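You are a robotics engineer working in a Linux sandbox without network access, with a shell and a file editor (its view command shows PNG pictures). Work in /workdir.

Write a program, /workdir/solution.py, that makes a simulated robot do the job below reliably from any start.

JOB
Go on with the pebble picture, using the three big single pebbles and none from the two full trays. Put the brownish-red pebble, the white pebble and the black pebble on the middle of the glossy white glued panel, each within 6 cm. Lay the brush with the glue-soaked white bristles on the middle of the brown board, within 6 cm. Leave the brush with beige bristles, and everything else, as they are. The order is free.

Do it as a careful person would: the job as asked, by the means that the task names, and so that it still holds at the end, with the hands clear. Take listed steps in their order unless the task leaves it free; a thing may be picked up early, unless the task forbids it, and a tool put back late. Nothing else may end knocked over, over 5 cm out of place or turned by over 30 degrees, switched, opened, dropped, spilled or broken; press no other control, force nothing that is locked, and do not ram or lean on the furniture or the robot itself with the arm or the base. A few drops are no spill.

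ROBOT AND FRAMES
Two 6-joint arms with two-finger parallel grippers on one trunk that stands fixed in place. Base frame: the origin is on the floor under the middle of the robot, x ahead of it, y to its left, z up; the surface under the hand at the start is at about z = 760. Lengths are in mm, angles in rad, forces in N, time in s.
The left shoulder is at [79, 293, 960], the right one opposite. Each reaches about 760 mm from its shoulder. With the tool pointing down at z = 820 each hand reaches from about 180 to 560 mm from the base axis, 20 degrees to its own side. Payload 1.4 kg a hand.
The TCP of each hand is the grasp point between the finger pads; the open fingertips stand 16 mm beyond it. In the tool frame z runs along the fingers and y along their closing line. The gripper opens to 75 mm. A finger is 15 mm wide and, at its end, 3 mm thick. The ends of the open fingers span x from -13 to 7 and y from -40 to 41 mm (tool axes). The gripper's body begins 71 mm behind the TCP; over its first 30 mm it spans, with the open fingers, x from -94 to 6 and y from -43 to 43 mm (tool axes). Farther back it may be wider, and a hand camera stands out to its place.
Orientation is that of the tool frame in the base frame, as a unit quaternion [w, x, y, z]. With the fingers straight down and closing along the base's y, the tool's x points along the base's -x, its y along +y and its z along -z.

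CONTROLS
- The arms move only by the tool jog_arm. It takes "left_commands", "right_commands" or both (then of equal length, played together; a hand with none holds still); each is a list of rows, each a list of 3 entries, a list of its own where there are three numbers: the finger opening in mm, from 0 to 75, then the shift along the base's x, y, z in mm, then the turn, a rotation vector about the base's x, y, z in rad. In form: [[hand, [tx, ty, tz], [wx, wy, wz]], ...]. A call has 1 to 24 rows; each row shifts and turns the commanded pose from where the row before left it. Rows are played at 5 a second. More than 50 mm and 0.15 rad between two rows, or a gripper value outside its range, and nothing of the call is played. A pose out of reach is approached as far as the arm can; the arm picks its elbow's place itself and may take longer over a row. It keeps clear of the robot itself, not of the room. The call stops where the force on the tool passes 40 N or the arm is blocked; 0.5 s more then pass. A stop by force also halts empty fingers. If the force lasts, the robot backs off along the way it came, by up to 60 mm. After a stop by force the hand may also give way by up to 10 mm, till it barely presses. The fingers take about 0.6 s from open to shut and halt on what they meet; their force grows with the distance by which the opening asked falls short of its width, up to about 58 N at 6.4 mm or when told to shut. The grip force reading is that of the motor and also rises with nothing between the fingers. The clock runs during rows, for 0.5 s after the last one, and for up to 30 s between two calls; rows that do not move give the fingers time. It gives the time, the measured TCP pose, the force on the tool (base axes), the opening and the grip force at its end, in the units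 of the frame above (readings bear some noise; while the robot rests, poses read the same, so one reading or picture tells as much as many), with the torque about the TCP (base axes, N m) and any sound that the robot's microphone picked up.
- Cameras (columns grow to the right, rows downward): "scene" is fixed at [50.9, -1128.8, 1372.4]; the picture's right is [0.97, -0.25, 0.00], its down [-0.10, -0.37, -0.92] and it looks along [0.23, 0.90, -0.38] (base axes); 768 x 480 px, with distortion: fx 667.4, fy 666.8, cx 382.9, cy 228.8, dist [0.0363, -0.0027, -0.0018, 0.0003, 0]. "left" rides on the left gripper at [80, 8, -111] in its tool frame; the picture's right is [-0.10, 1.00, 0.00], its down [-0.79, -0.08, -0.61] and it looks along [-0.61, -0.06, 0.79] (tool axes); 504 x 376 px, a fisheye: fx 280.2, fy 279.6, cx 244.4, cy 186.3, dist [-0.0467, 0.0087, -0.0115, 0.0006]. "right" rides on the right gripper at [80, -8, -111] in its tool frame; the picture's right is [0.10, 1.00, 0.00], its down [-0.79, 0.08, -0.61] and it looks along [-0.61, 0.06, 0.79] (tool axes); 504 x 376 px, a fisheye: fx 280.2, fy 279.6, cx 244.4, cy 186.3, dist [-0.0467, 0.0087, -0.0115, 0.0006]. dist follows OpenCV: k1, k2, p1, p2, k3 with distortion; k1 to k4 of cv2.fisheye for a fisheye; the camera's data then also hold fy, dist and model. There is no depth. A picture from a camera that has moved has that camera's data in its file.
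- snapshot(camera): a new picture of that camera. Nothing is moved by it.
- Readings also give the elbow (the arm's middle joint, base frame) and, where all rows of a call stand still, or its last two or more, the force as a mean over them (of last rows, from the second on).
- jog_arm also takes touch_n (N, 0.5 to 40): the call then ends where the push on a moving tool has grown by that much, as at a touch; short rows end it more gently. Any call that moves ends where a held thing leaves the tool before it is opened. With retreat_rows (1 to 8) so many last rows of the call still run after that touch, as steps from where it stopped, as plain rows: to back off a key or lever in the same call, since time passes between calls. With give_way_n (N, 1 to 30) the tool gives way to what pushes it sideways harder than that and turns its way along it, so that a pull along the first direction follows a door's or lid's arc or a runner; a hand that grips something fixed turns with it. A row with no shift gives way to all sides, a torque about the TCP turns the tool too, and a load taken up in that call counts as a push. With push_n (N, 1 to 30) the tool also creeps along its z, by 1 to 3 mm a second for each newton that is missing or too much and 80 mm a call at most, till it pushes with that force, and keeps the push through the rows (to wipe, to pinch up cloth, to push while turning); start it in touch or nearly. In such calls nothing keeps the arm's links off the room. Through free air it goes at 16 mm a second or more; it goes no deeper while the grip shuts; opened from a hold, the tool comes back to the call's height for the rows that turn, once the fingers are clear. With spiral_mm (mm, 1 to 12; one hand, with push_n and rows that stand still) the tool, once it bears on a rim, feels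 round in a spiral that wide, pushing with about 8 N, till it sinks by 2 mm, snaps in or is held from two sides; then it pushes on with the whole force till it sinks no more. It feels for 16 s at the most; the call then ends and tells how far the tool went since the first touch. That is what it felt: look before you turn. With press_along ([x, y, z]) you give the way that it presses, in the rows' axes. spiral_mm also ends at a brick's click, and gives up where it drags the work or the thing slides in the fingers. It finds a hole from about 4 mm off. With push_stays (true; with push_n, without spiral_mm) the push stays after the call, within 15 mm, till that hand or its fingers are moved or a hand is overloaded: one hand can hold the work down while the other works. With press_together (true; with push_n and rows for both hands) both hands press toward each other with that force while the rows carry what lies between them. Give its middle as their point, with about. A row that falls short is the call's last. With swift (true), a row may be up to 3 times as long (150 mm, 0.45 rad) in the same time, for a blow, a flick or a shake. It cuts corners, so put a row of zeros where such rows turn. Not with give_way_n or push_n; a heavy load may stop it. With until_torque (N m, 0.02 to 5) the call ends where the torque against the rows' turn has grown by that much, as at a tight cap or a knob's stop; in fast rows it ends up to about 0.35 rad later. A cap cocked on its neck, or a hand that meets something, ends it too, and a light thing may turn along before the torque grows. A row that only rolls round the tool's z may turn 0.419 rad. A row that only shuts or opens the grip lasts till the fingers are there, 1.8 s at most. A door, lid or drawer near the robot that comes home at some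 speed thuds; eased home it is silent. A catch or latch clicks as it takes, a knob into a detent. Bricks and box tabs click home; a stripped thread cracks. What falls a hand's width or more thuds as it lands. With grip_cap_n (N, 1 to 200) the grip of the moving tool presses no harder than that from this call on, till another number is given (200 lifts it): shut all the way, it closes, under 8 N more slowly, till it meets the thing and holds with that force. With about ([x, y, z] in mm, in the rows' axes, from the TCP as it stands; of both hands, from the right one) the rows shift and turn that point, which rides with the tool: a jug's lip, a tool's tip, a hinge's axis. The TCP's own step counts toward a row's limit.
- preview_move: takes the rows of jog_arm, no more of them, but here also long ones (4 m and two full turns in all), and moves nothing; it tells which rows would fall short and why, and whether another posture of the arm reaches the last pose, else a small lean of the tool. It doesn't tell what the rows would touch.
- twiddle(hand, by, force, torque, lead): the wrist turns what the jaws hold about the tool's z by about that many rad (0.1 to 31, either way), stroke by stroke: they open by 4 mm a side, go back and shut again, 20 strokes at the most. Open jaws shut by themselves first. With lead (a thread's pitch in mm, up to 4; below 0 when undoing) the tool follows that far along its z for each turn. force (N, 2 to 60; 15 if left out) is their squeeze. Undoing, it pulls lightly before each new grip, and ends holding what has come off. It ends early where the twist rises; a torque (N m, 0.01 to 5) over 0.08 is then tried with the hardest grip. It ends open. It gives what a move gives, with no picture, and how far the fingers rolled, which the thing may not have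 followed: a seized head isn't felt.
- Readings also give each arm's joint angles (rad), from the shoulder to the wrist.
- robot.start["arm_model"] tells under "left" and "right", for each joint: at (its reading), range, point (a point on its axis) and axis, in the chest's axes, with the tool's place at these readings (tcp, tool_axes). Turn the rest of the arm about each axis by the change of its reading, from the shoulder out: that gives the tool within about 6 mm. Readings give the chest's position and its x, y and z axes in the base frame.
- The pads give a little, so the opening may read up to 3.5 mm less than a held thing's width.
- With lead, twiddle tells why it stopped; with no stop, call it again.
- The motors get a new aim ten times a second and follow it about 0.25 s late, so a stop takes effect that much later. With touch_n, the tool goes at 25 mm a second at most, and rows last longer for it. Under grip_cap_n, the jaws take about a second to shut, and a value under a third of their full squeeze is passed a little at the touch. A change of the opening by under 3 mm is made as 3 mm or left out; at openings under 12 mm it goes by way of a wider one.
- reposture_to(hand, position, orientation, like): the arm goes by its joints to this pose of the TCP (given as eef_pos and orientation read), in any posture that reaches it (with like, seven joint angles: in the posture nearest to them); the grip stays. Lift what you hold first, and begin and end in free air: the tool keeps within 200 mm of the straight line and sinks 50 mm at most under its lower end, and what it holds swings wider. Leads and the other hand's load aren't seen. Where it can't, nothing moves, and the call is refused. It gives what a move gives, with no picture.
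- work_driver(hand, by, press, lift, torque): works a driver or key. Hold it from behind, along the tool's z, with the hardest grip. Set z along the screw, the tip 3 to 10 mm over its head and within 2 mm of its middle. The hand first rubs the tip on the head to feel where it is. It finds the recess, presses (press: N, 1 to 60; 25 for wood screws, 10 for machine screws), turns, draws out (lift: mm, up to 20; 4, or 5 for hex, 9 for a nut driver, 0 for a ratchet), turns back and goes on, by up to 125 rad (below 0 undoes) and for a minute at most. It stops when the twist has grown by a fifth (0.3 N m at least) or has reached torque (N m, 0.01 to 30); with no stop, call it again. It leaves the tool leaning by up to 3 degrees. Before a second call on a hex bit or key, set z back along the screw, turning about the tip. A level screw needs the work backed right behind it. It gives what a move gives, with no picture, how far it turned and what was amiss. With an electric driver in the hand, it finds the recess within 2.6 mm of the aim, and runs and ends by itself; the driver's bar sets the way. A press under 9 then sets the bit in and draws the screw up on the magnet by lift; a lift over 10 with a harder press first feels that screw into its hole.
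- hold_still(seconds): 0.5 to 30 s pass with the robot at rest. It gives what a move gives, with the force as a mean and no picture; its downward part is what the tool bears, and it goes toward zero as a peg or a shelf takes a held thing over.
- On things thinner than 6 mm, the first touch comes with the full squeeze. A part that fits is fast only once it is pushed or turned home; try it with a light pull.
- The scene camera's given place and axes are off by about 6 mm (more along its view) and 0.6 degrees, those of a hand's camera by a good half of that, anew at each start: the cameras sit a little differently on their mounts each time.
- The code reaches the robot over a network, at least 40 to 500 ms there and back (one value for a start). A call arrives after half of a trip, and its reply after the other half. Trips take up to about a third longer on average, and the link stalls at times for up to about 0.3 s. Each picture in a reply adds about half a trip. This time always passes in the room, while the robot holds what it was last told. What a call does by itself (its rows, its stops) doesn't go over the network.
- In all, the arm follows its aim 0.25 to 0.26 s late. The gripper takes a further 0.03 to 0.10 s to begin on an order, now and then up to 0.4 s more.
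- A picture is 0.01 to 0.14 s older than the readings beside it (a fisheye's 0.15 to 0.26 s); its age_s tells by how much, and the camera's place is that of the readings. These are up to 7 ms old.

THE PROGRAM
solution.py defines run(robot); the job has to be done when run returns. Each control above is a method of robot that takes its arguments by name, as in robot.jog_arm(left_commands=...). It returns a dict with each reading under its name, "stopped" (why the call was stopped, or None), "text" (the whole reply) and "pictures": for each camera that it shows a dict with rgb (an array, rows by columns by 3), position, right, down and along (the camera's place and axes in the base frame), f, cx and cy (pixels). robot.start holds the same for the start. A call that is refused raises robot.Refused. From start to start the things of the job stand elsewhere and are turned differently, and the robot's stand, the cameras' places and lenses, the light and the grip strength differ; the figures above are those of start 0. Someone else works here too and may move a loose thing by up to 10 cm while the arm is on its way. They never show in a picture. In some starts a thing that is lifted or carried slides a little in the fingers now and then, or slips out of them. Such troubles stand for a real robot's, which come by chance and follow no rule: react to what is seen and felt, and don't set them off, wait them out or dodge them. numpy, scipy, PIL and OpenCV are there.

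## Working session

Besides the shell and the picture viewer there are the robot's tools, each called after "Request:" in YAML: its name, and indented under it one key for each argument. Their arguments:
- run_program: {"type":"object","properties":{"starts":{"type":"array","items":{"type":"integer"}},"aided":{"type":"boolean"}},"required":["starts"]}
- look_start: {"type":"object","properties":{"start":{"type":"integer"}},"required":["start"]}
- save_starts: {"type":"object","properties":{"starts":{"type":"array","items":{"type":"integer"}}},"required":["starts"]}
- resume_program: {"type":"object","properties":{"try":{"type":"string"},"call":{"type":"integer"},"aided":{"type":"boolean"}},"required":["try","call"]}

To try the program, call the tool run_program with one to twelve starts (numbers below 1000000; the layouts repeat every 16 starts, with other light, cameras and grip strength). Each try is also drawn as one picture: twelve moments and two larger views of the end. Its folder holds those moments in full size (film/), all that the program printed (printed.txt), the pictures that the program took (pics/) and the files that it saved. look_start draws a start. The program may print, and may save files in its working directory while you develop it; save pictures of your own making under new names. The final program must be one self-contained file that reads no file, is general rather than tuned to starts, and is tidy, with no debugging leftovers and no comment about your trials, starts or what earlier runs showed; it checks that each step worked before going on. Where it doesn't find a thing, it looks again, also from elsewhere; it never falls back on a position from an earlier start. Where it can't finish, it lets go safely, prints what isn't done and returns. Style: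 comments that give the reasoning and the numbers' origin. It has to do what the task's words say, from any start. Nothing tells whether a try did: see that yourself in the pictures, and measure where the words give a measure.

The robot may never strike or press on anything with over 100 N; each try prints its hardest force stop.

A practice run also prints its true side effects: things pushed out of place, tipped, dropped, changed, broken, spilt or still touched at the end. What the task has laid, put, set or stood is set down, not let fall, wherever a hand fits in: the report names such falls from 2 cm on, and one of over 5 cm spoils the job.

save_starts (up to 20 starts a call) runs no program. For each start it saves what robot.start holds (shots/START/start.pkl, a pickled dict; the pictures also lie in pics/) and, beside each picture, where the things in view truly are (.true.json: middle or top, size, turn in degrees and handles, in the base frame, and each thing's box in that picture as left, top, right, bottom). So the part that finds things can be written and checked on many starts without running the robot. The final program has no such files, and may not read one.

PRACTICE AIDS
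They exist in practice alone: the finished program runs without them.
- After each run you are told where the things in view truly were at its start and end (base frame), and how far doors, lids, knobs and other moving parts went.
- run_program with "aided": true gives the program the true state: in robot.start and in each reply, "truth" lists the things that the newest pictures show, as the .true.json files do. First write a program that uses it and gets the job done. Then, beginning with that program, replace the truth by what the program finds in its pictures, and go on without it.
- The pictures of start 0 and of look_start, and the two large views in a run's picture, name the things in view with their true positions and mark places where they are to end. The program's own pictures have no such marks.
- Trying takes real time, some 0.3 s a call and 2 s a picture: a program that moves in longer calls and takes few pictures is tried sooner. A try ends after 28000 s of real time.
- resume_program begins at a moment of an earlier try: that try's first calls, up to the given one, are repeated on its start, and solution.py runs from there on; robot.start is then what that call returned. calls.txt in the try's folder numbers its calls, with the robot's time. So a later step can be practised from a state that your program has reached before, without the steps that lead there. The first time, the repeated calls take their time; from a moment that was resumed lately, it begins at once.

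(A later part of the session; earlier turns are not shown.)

View /tmp/g0.png

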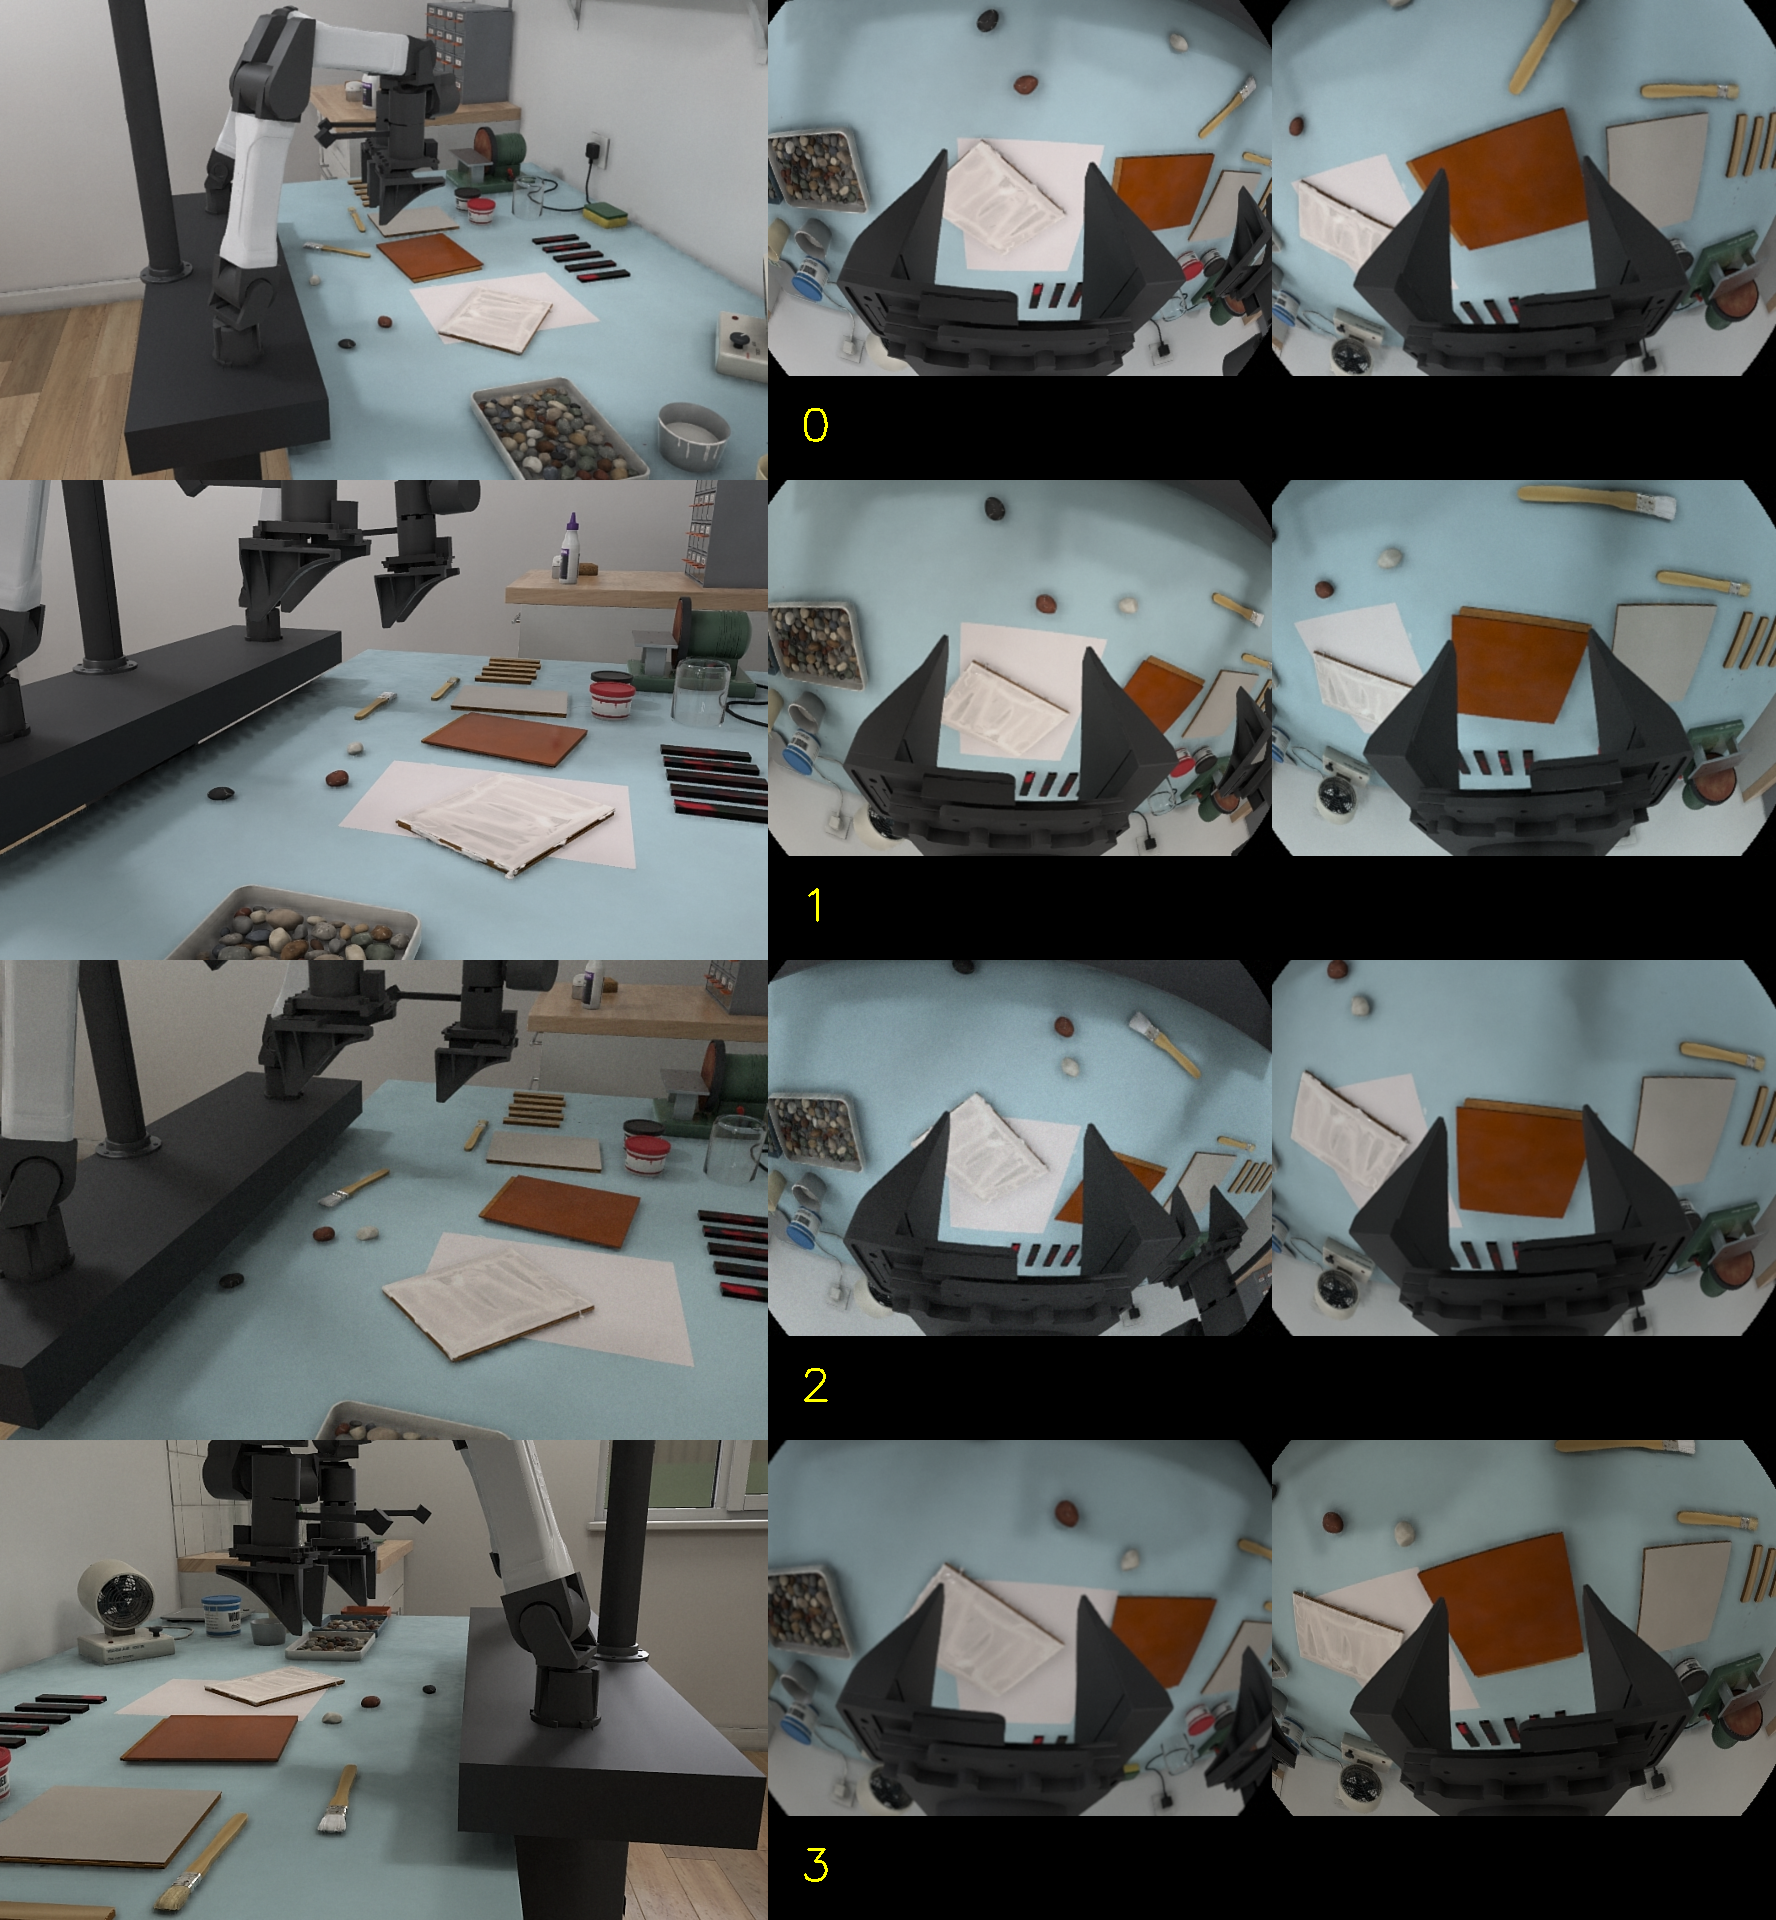

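View /tmp/g1.png

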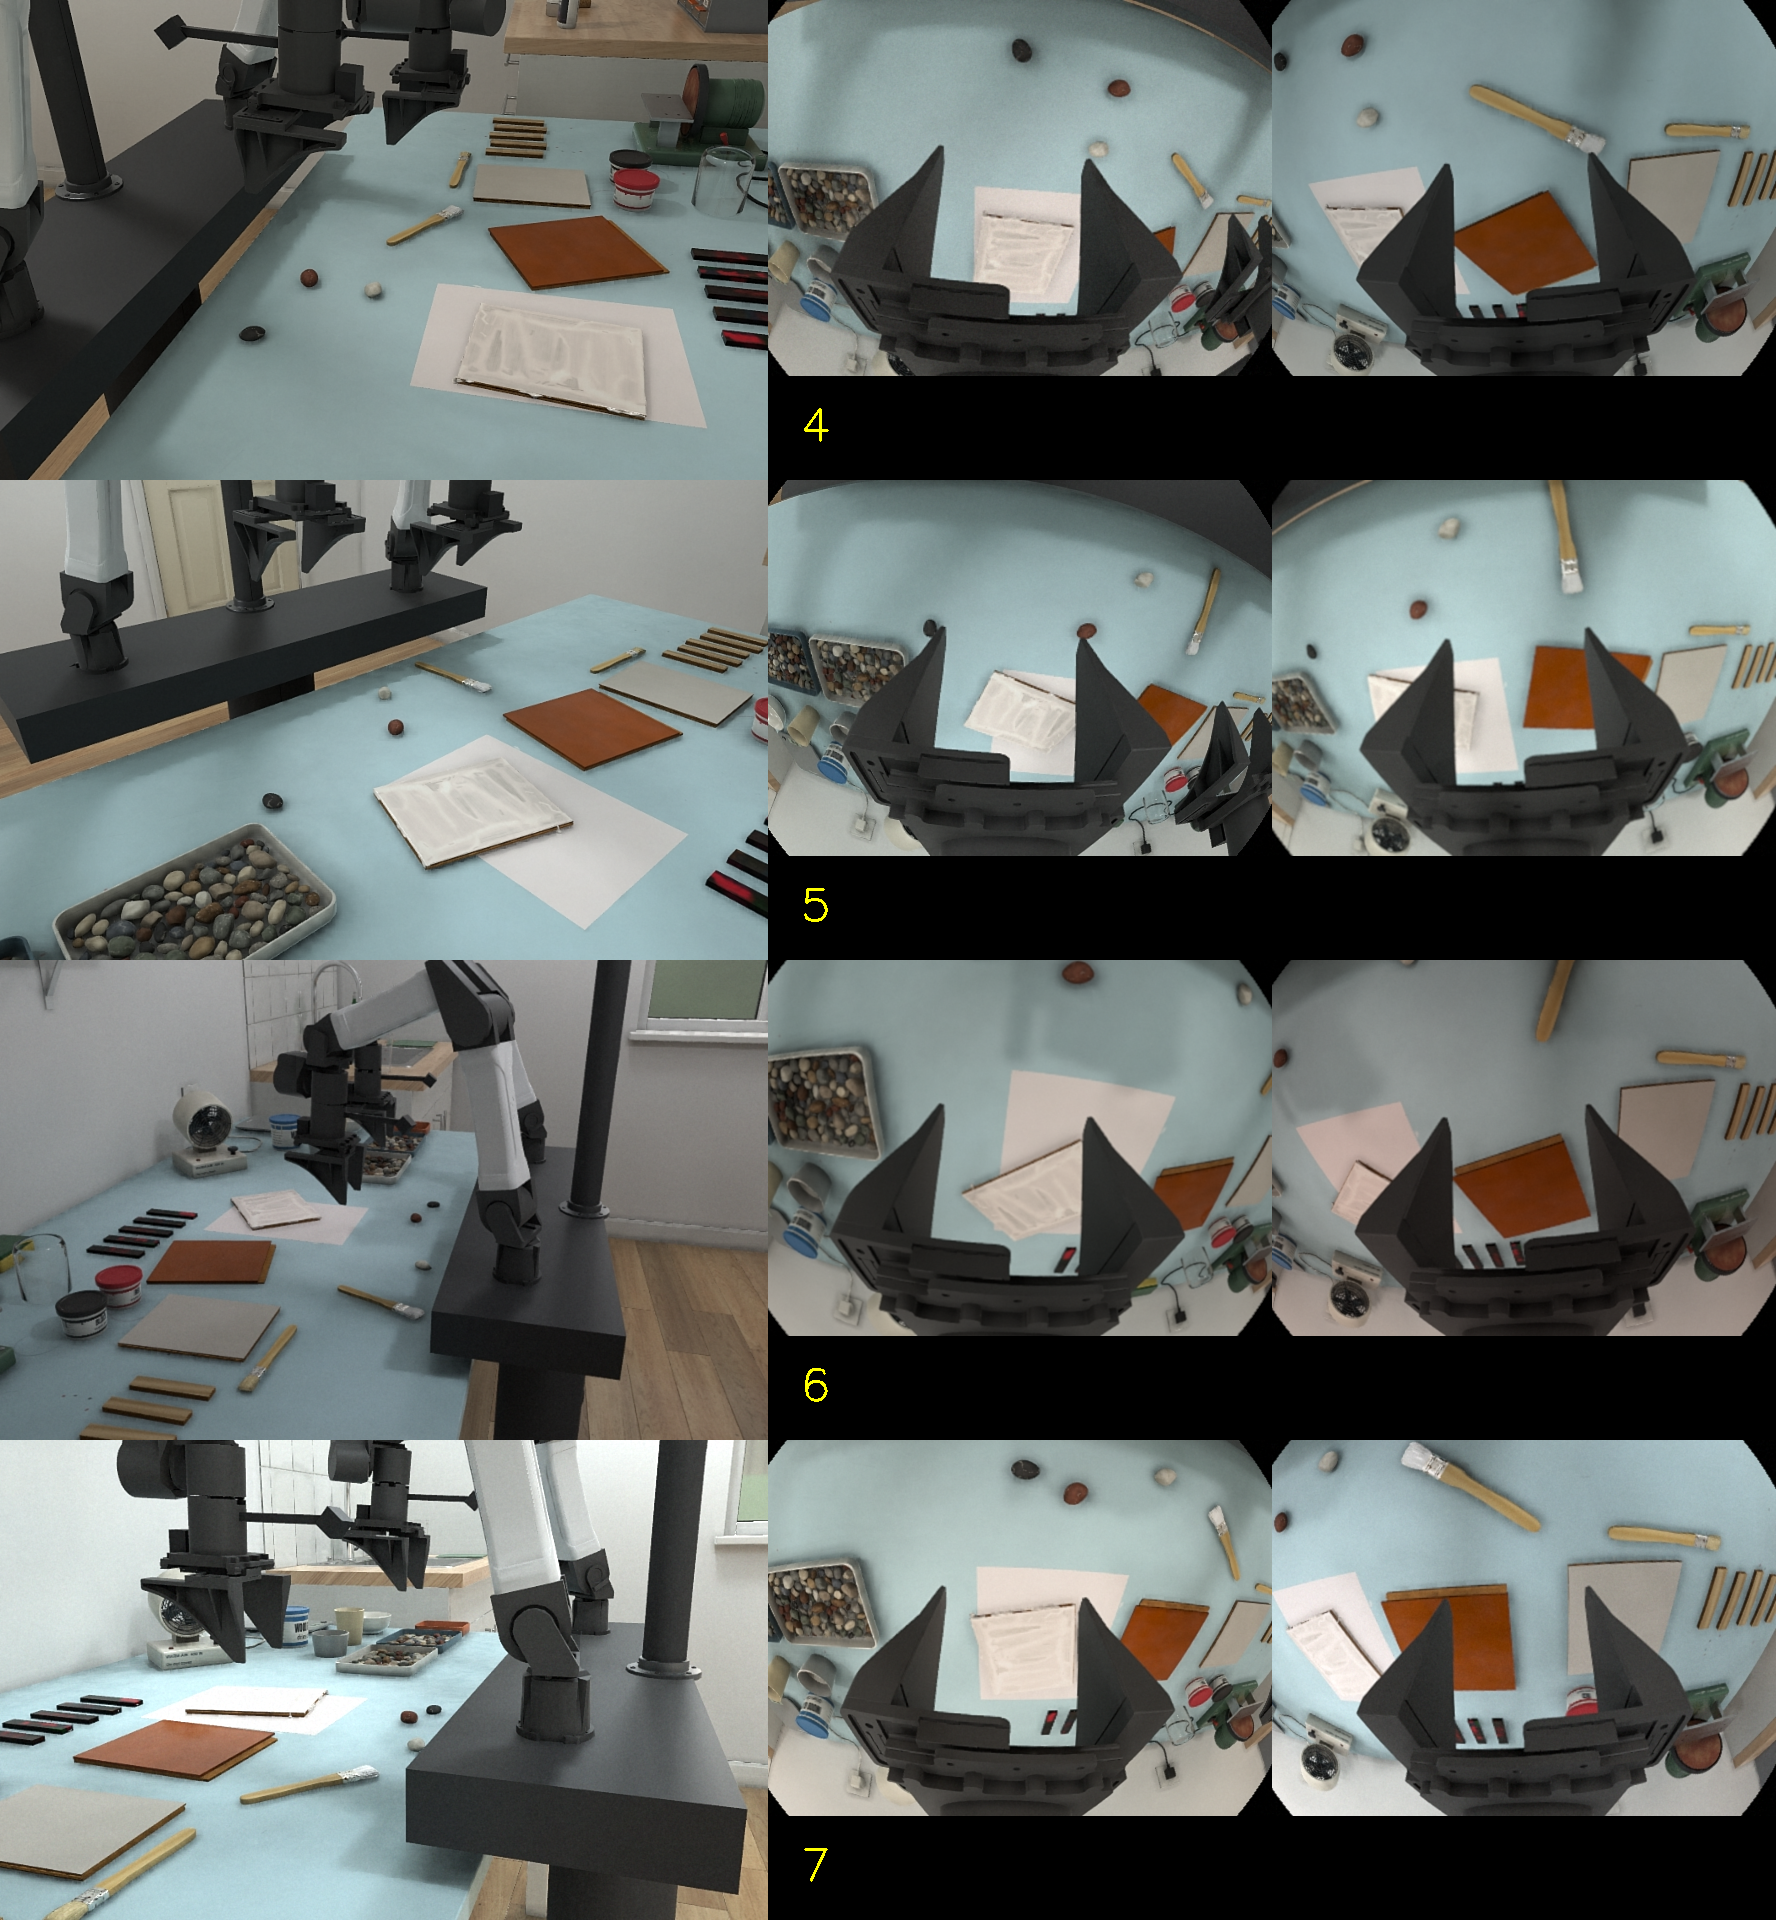

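View /tmp/g2.png

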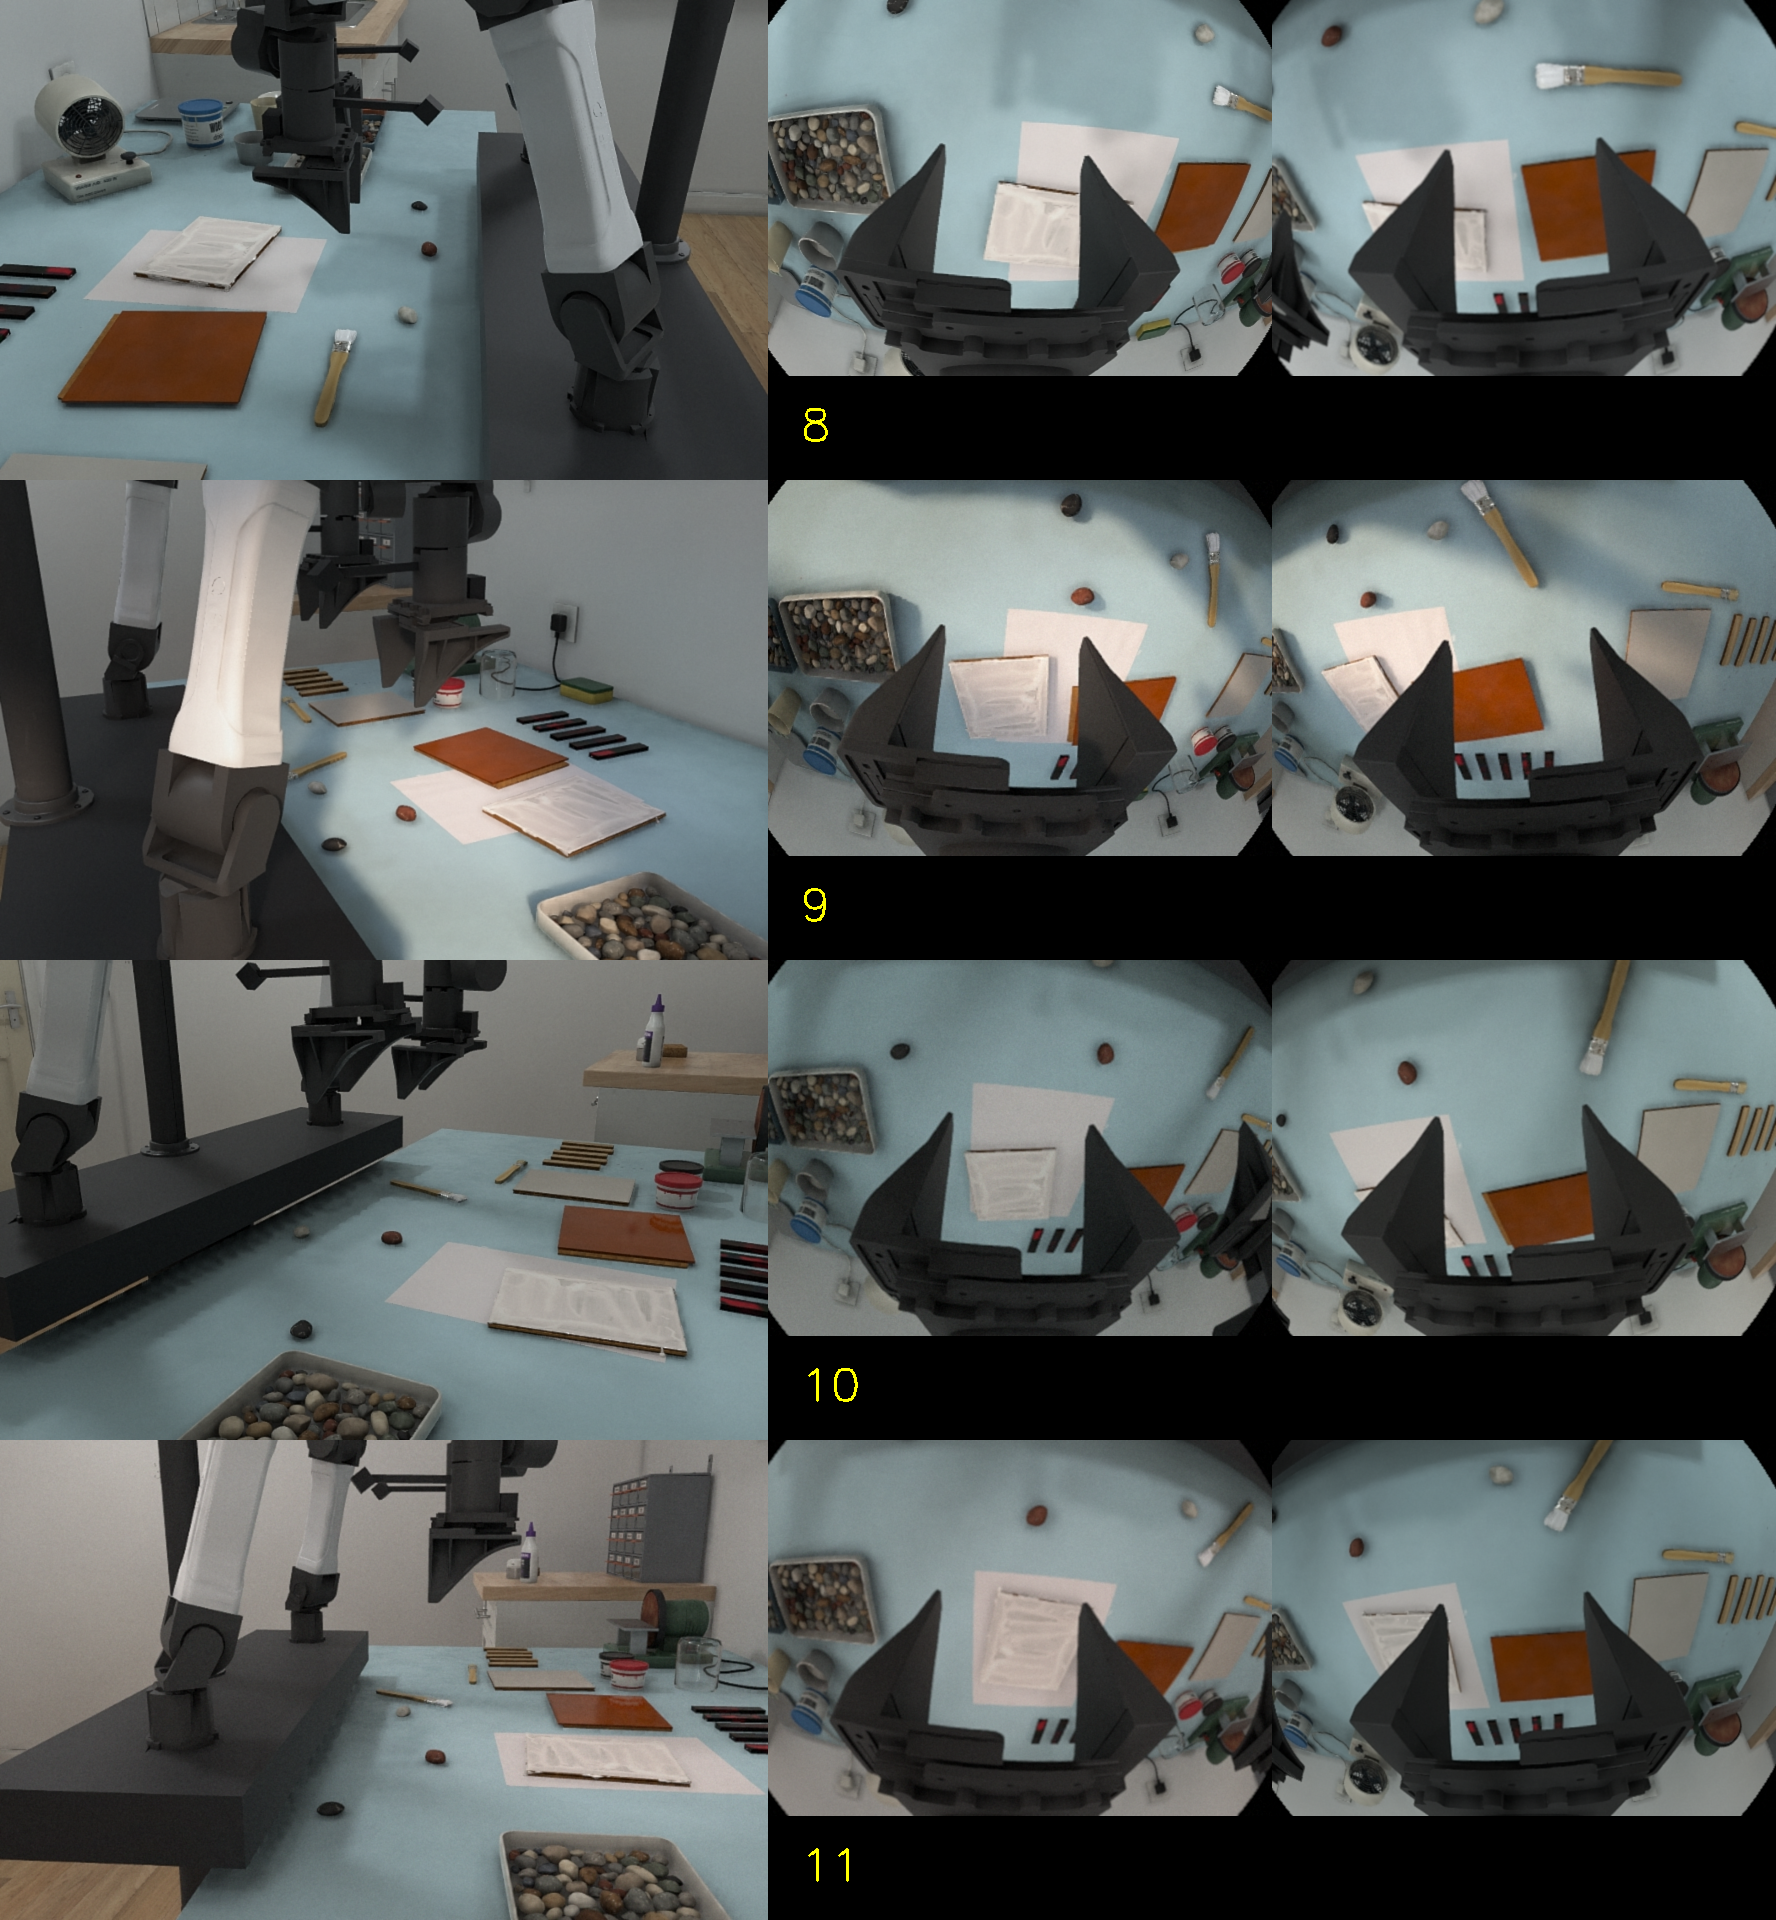

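View /tmp/g3.png

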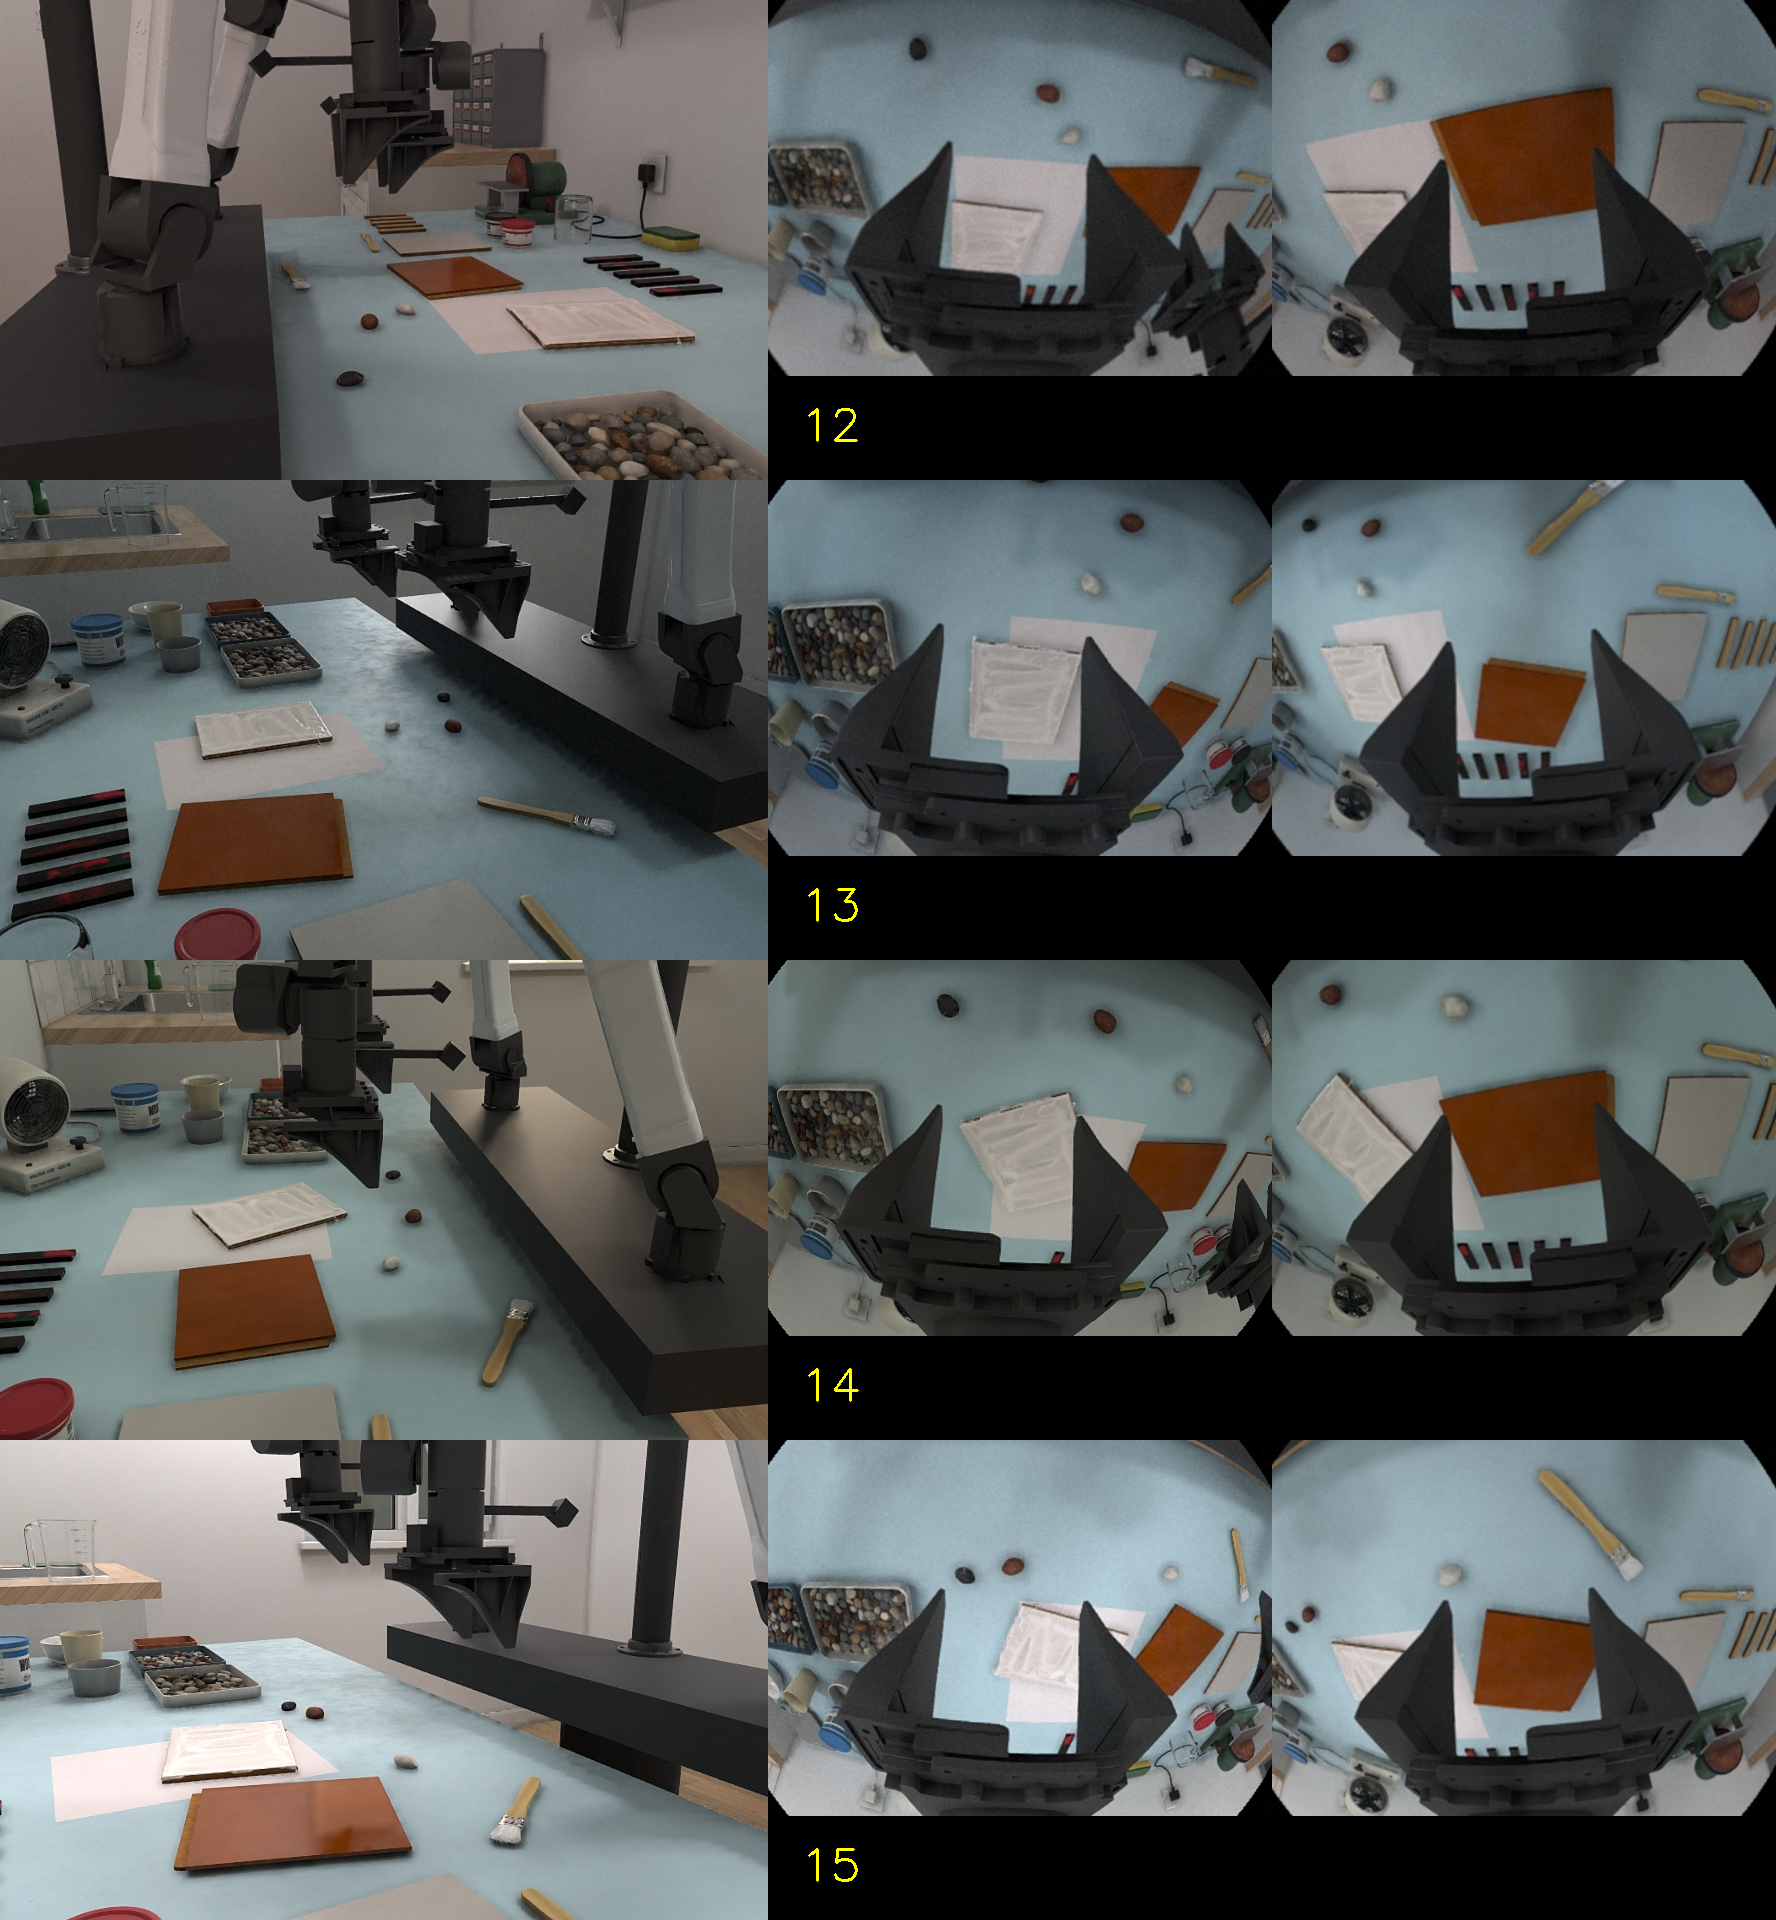

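```bash
mkdir -p /workdir/dev; cd /workdir/dev; cat > lib.py <<'E'
import numpy as np, cv2, json, pickle
from scipy.spatial.transform import Rotation as Rot
from scipy.optimize import least_squares
def camR(p): 
    M=np.array([p['right'],p['down'],p['along']],float).T
    u,s,vt=np.linalg.svd(M); return u@vt
def proj(p,X,R=None,t=None):
    R=camR(p) if R is None else R; t=np.array(p['position']) if t is None else t
    c=(np.asarray(X,float)-t)@R
    x,y,z=c[...,0],c[...,1],c[...,2]; k=p['dist']
    if p['model']=='fisheye':
        r=np.hypot(x,y)+1e-9; th=np.arctan2(r,z); t2=th*th
        d=th*(1+t2*(k[0]+t2*(k[1]+t2*(k[2]+t2*k[3]))))
        a,b=x/r*d,y/r*d
    else:
        x=x/z;y=y/z;r2=x*x+y*y; g=1+r2*(k[0]+r2*(k[1]+r2*k[4]))
        a=x*g+2*k[2]*x*y+k[3]*(r2+2*x*x); b=y*g+k[2]*(r2+2*y*y)+2*k[3]*x*y
    return np.stack([p['f']*a+p['cx'],p['fy']*b+p['cy']],-1)
def boxpts(t):
    c=np.array(t['centre']); s=np.array(t['size'])/2; R=Rot.from_euler('z',t['yaw'],degrees=True).as_matrix()
    if 'pebble' in t['name']:
        rng=np.random.default_rng(0); v=rng.normal(size=(400,3)); v/=np.linalg.norm(v,axis=1)[:,None]
    else:
        v=np.array([[a,b,c_] for a in np.linspace(-1,1,7) for b in np.linspace(-1,1,7) for c_ in(-1,1)])
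    return c+(v*s)@R.T
E
cat > camerr.py <<'E'
from lib import *
np.set_printoptions(precision=1,suppress=True,linewidth=150)
for s in range(16):
    d=pickle.load(open(f'../shots/{s}/start.pkl','rb'))
    for c in('left','right','scene'):
        p=d['pictures'][c]; T=json.load(open(f'../shots/{s}/pics/000_{c}.true.json'))['things']
        H,W=p['rgb'].shape[:2]
        T=[t for t in T if 'box' in t and 'centre' in t and ('pebble' in t['name'] or t['name'] in('painted board','bare panel','glued panel'))]
        P=[boxpts(t) for t in T]
        R0=camR(p); t0=p['position']
        def res(x):
            R=Rot.from_rotvec(x[:3]).as_matrix()@R0; r=[]
            for t,q in zip(T,P):
                uv=proj(p,q,R,t0+x[3:]); b=np.r_[uv.min(0),uv.max(0)]; B=np.array(t['box'],float)
                ok=np.array([B[0]>1,B[1]>1,B[2]<W-2,B[3]<H-2])
                if not ok.all(): continue
                if 'pebble' in t['name']: r+=list(((b-B)[:2]+(b-B)[2:])/2)
                else: r+=list((b-B)*.3)
            return np.r_[r,x[3:]/15]
        o=least_squares(res,np.zeros(6),loss='soft_l1',x_scale=[.01]*3+[3]*3)
        print(s,c,'rot',np.degrees(o.x[:3]),'pos',o.x[3:],'n',len(o.fun)-3,'rms %.1f'%np.sqrt(np.mean(o.fun**2)))
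E
python3 camerr.py
```

```text
0 left rot [ 2.3  0.2 -5.4] pos [-5.1  7.1  3.2] n 14 rms 1.1
0 right rot [ 0.7  0.8 -2.5] pos [-0.6 -3.1 -1.3] n 24 rms 1.6
0 scene rot [ 0.4  0.3 -0.4] pos [2.2 1.6 1.8] n 28 rms 0.4
1 left rot [-2.9 -5.3  0.3] pos [-10.2  -3.7  -3.4] n 16 rms 0.9
1 right rot [-1.   1.7  1.4] pos [-0.  -7.7  1.5] n 26 rms 2.1
1 scene rot [ 0.1  0.1 -0. ] pos [ 3.7  4.2 -6.4] n 28 rms 0.7
2 left rot [-1.6  0.6 -0.9] pos [10.2  6.9  5.6] n 14 rms 1.5
2 right rot [-0.  -0.   1.9] pos [-2.6 -2.   1.3] n 16 rms 0.5
2 scene rot [0.1 0.4 0.5] pos [ 7.6 -4.7  2.7] n 24 rms 0.5
3 left rot [ 1.3 -4.7 -3.6] pos [-9.2  2.4 -5.8] n 16 rms 1.4
3 right rot [ 0.1 -0.3 -2. ] pos [-1.4  1.3  3.4] n 22 rms 1.3
3 scene rot [ 0.2 -0.1 -0.1] pos [1.4 8.  1.2] n 14 rms 0.4
4 left rot [ 1.7 -0.1 -1.3] pos [-3.6 -4.1  0.9] n 16 rms 2.3
4 right rot [-0.9  4.7 -0.3] pos [10.  -8.4  4.3] n 28 rms 4.0
4 scene rot [0.  0.6 0.3] pos [ 2.3  8.3 -4.7] n 18 rms 0.5
5 left rot [ 2.6  3.4 -0.5] pos [ 6.8  1.8 12.2] n 18 rms 0.5
5 right rot [-3.   1.1  2.7] pos [ 1.5 -9.9  3.4] n 20 rms 1.9
5 scene rot [-0.3 -0.5 -0.2] pos [ 1.4 -0.7 -3.4] n 28 rms 0.4
6 left rot [0. 0. 0.] pos [0. 0. 0.] n 0 rms 0.0
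6 right rot [-1.9 -0.4  0.4] pos [ 2.2  7.7 -1.8] n 22 rms 0.5
6 scene rot [-0.3 -0.5 -0.2] pos [ 0.4 -0.6  0.3] n 6 rms 0.1
7 left rot [ 0.9 -1.7  0.4] pos [ 3.9 -1.7  3.6] n 14 rms 1.0
7 right rot [ 3.  -3.6 -2.3] pos [-11.5   6.8  -1.6] n 24 rms 1.3
7 scene rot [ 0.6 -0.3  1.1] pos [-2.6 -4.4 -4.3] n 14 rms 0.3
8 left rot [-0.2 -0.7  1.6] pos [  5.4 -10.4  -1.9] n 6 rms 0.4
8 right rot [-0.9  2.3 -2.5] pos [4.9 4.2 5.6] n 22 rms 0.4
8 scene rot [ 0.2 -0.3  0.2] pos [-0.1  0.5 -0.1] n 6 rms 0.0
9 left rot [-0.8  0.9  0.8] pos [ 1.9  2.5 -1.6] n 6 rms 0.1
9 right rot [ 0.6 -0.5 -0.5] pos [1.  3.  1.4] n 18 rms 0.4
9 scene rot [ 0.3 -0.3  0.4] pos [  0.  -10.   -2.4] n 24 rms 0.5
10 left rot [2.1 1.2 0.2] pos [4.6 2.1 0.6] n 6 rms 0.1
10 right rot [ 0.6 -0.4  0.7] pos [ 1.4 -0.   1.5] n 14 rms 0.3
10 scene rot [-0.3 -0.3  0.3] pos [ 1.1 -7.7  8.7] n 24 rms 0.5
11 left rot [ 2.3  1.5 -0.2] pos [ 4.1 -0.6  3.7] n 12 rms 0.3
11 right rot [ 0.7  0.8 -0.1] pos [ 0.8  0.1 -0.2] n 16 rms 0.5
11 scene rot [-0.2  0.1  0.4] pos [ -0.8 -12.    5.8] n 26 rms 0.5
12 left rot [-0.4 -2.6 -0.5] pos [  0.2   1.1 -10.1] n 16 rms 2.0
12 right rot [-0.8 -1.6 -1.4] pos [0.2 2.2 0.6] n 22 rms 0.8
12 scene rot [ 0.7  0.7 -0.4] pos [-5.5 -3.2  1.7] n 28 rms 0.6
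13 left rot [-0.4  1.   1.2] pos [3.2 0.7 4.7] n 12 rms 0.9
13 right rot [-2.1  2.7 -2.6] pos [10.6 -0.2  1.9] n 26 rms 0.5
13 scene rot [0.9 0.1 0.5] pos [ 5.8  7.7 -1.3] n 16 rms 0.5
14 left rot [-0.2 -1.9 -0.5] pos [ 2.2 -2.9 -7. ] n 12 rms 1.6
14 right rot [-1.8 -0.3  0.2] pos [-1.7  0.   4.7] n 30 rms 1.4
14 scene rot [0.6 1.  0.3] pos [ 7.5 -7.9  0.8] n 18 rms 0.5
15 left rot [3.2 0.4 0.8] pos [ -7.2 -10.8  20.6] n 14 rms 3.0
15 right rot [-0.4  3.1 -0.9] pos [ 5.9 -1.7  6. ] n 30 rms 1.1
15 scene rot [-0.1  0.7 -0.4] pos [ 7.7  2.8 -7.2] n 14 rms 0.5
```

```bash
cd /workdir; cat > solution.py <<'E'
import numpy as np, pickle, time
from scipy.spatial.transform import Rotation as Rot
def show(tag,r,h='right'):
    q=r[h+'_orientation']; R=Rot.from_quat([q[1],q[2],q[3],q[0]])*Rot.from_quat([0,1,0,0]).inv()
    print(tag,'t',r['clock'],r[h+'_eef_pos'],np.round(np.degrees(R.as_rotvec()),1),'F',r[h+'_force'],'op',r[h+'_opening'],r[h+'_grip_force'],r['stopped'],list(r['pictures']))
def run(robot):
    print([a for a in dir(robot) if not a.startswith('_')])
    r=robot.start; show('start',r); print(r.get('truth'))
    Z=[0,0,0]
    r=robot.jog_arm(right_commands=[[75,Z,Z]]); show('zero',r); print(r['text']); print(r.keys())
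    r=robot.jog_arm(right_commands=[[75,Z,Z]]); show('zero',r)
    r=robot.jog_arm(right_commands=[[75,[0,-30,-25],Z]]*4); show('y-120 z-100',r)
    r=robot.jog_arm(right_commands=[[75,Z,Z]]*3); show('zero',r)
    for i in range(4):
        r=robot.jog_arm(right_commands=[[75,[2,0,0],Z]]); show('x+2',r)
    for i in range(4):
        r=robot.jog_arm(right_commands=[[75,[0,0,2],Z]]); show('z+2',r)
    r=robot.preview_move(right_commands=[[75,[300,0,-100],Z]]); print(r['text']); print({k:v for k,v in r.items() if k not in('text','pictures')})
    r=robot.jog_arm(right_commands=[[45,[0,0,-25],Z]]*4); show('z-100',r)
    r=robot.snapshot(camera='right'); print(r['text'],r.keys())
    for i in range(3):
        r=robot.jog_arm(right_commands=[[45,[0,0,-3],Z]]*5,touch_n=4); show('touch',r); print(r['text'][:300])
    for i in range(6):
        r=robot.jog_arm(right_commands=[[45,[0,0,2],Z]]); show('z+2',r)
    r=robot.hold_still(seconds=0.5); show('hold',r)
    r=robot.jog_arm(right_commands=[[0,[0,0,20],Z]]*4); show('shut',r)
    r=robot.jog_arm(right_commands=[[0,Z,Z]]); show('shut',r)
E
```

```text
(no output)
```

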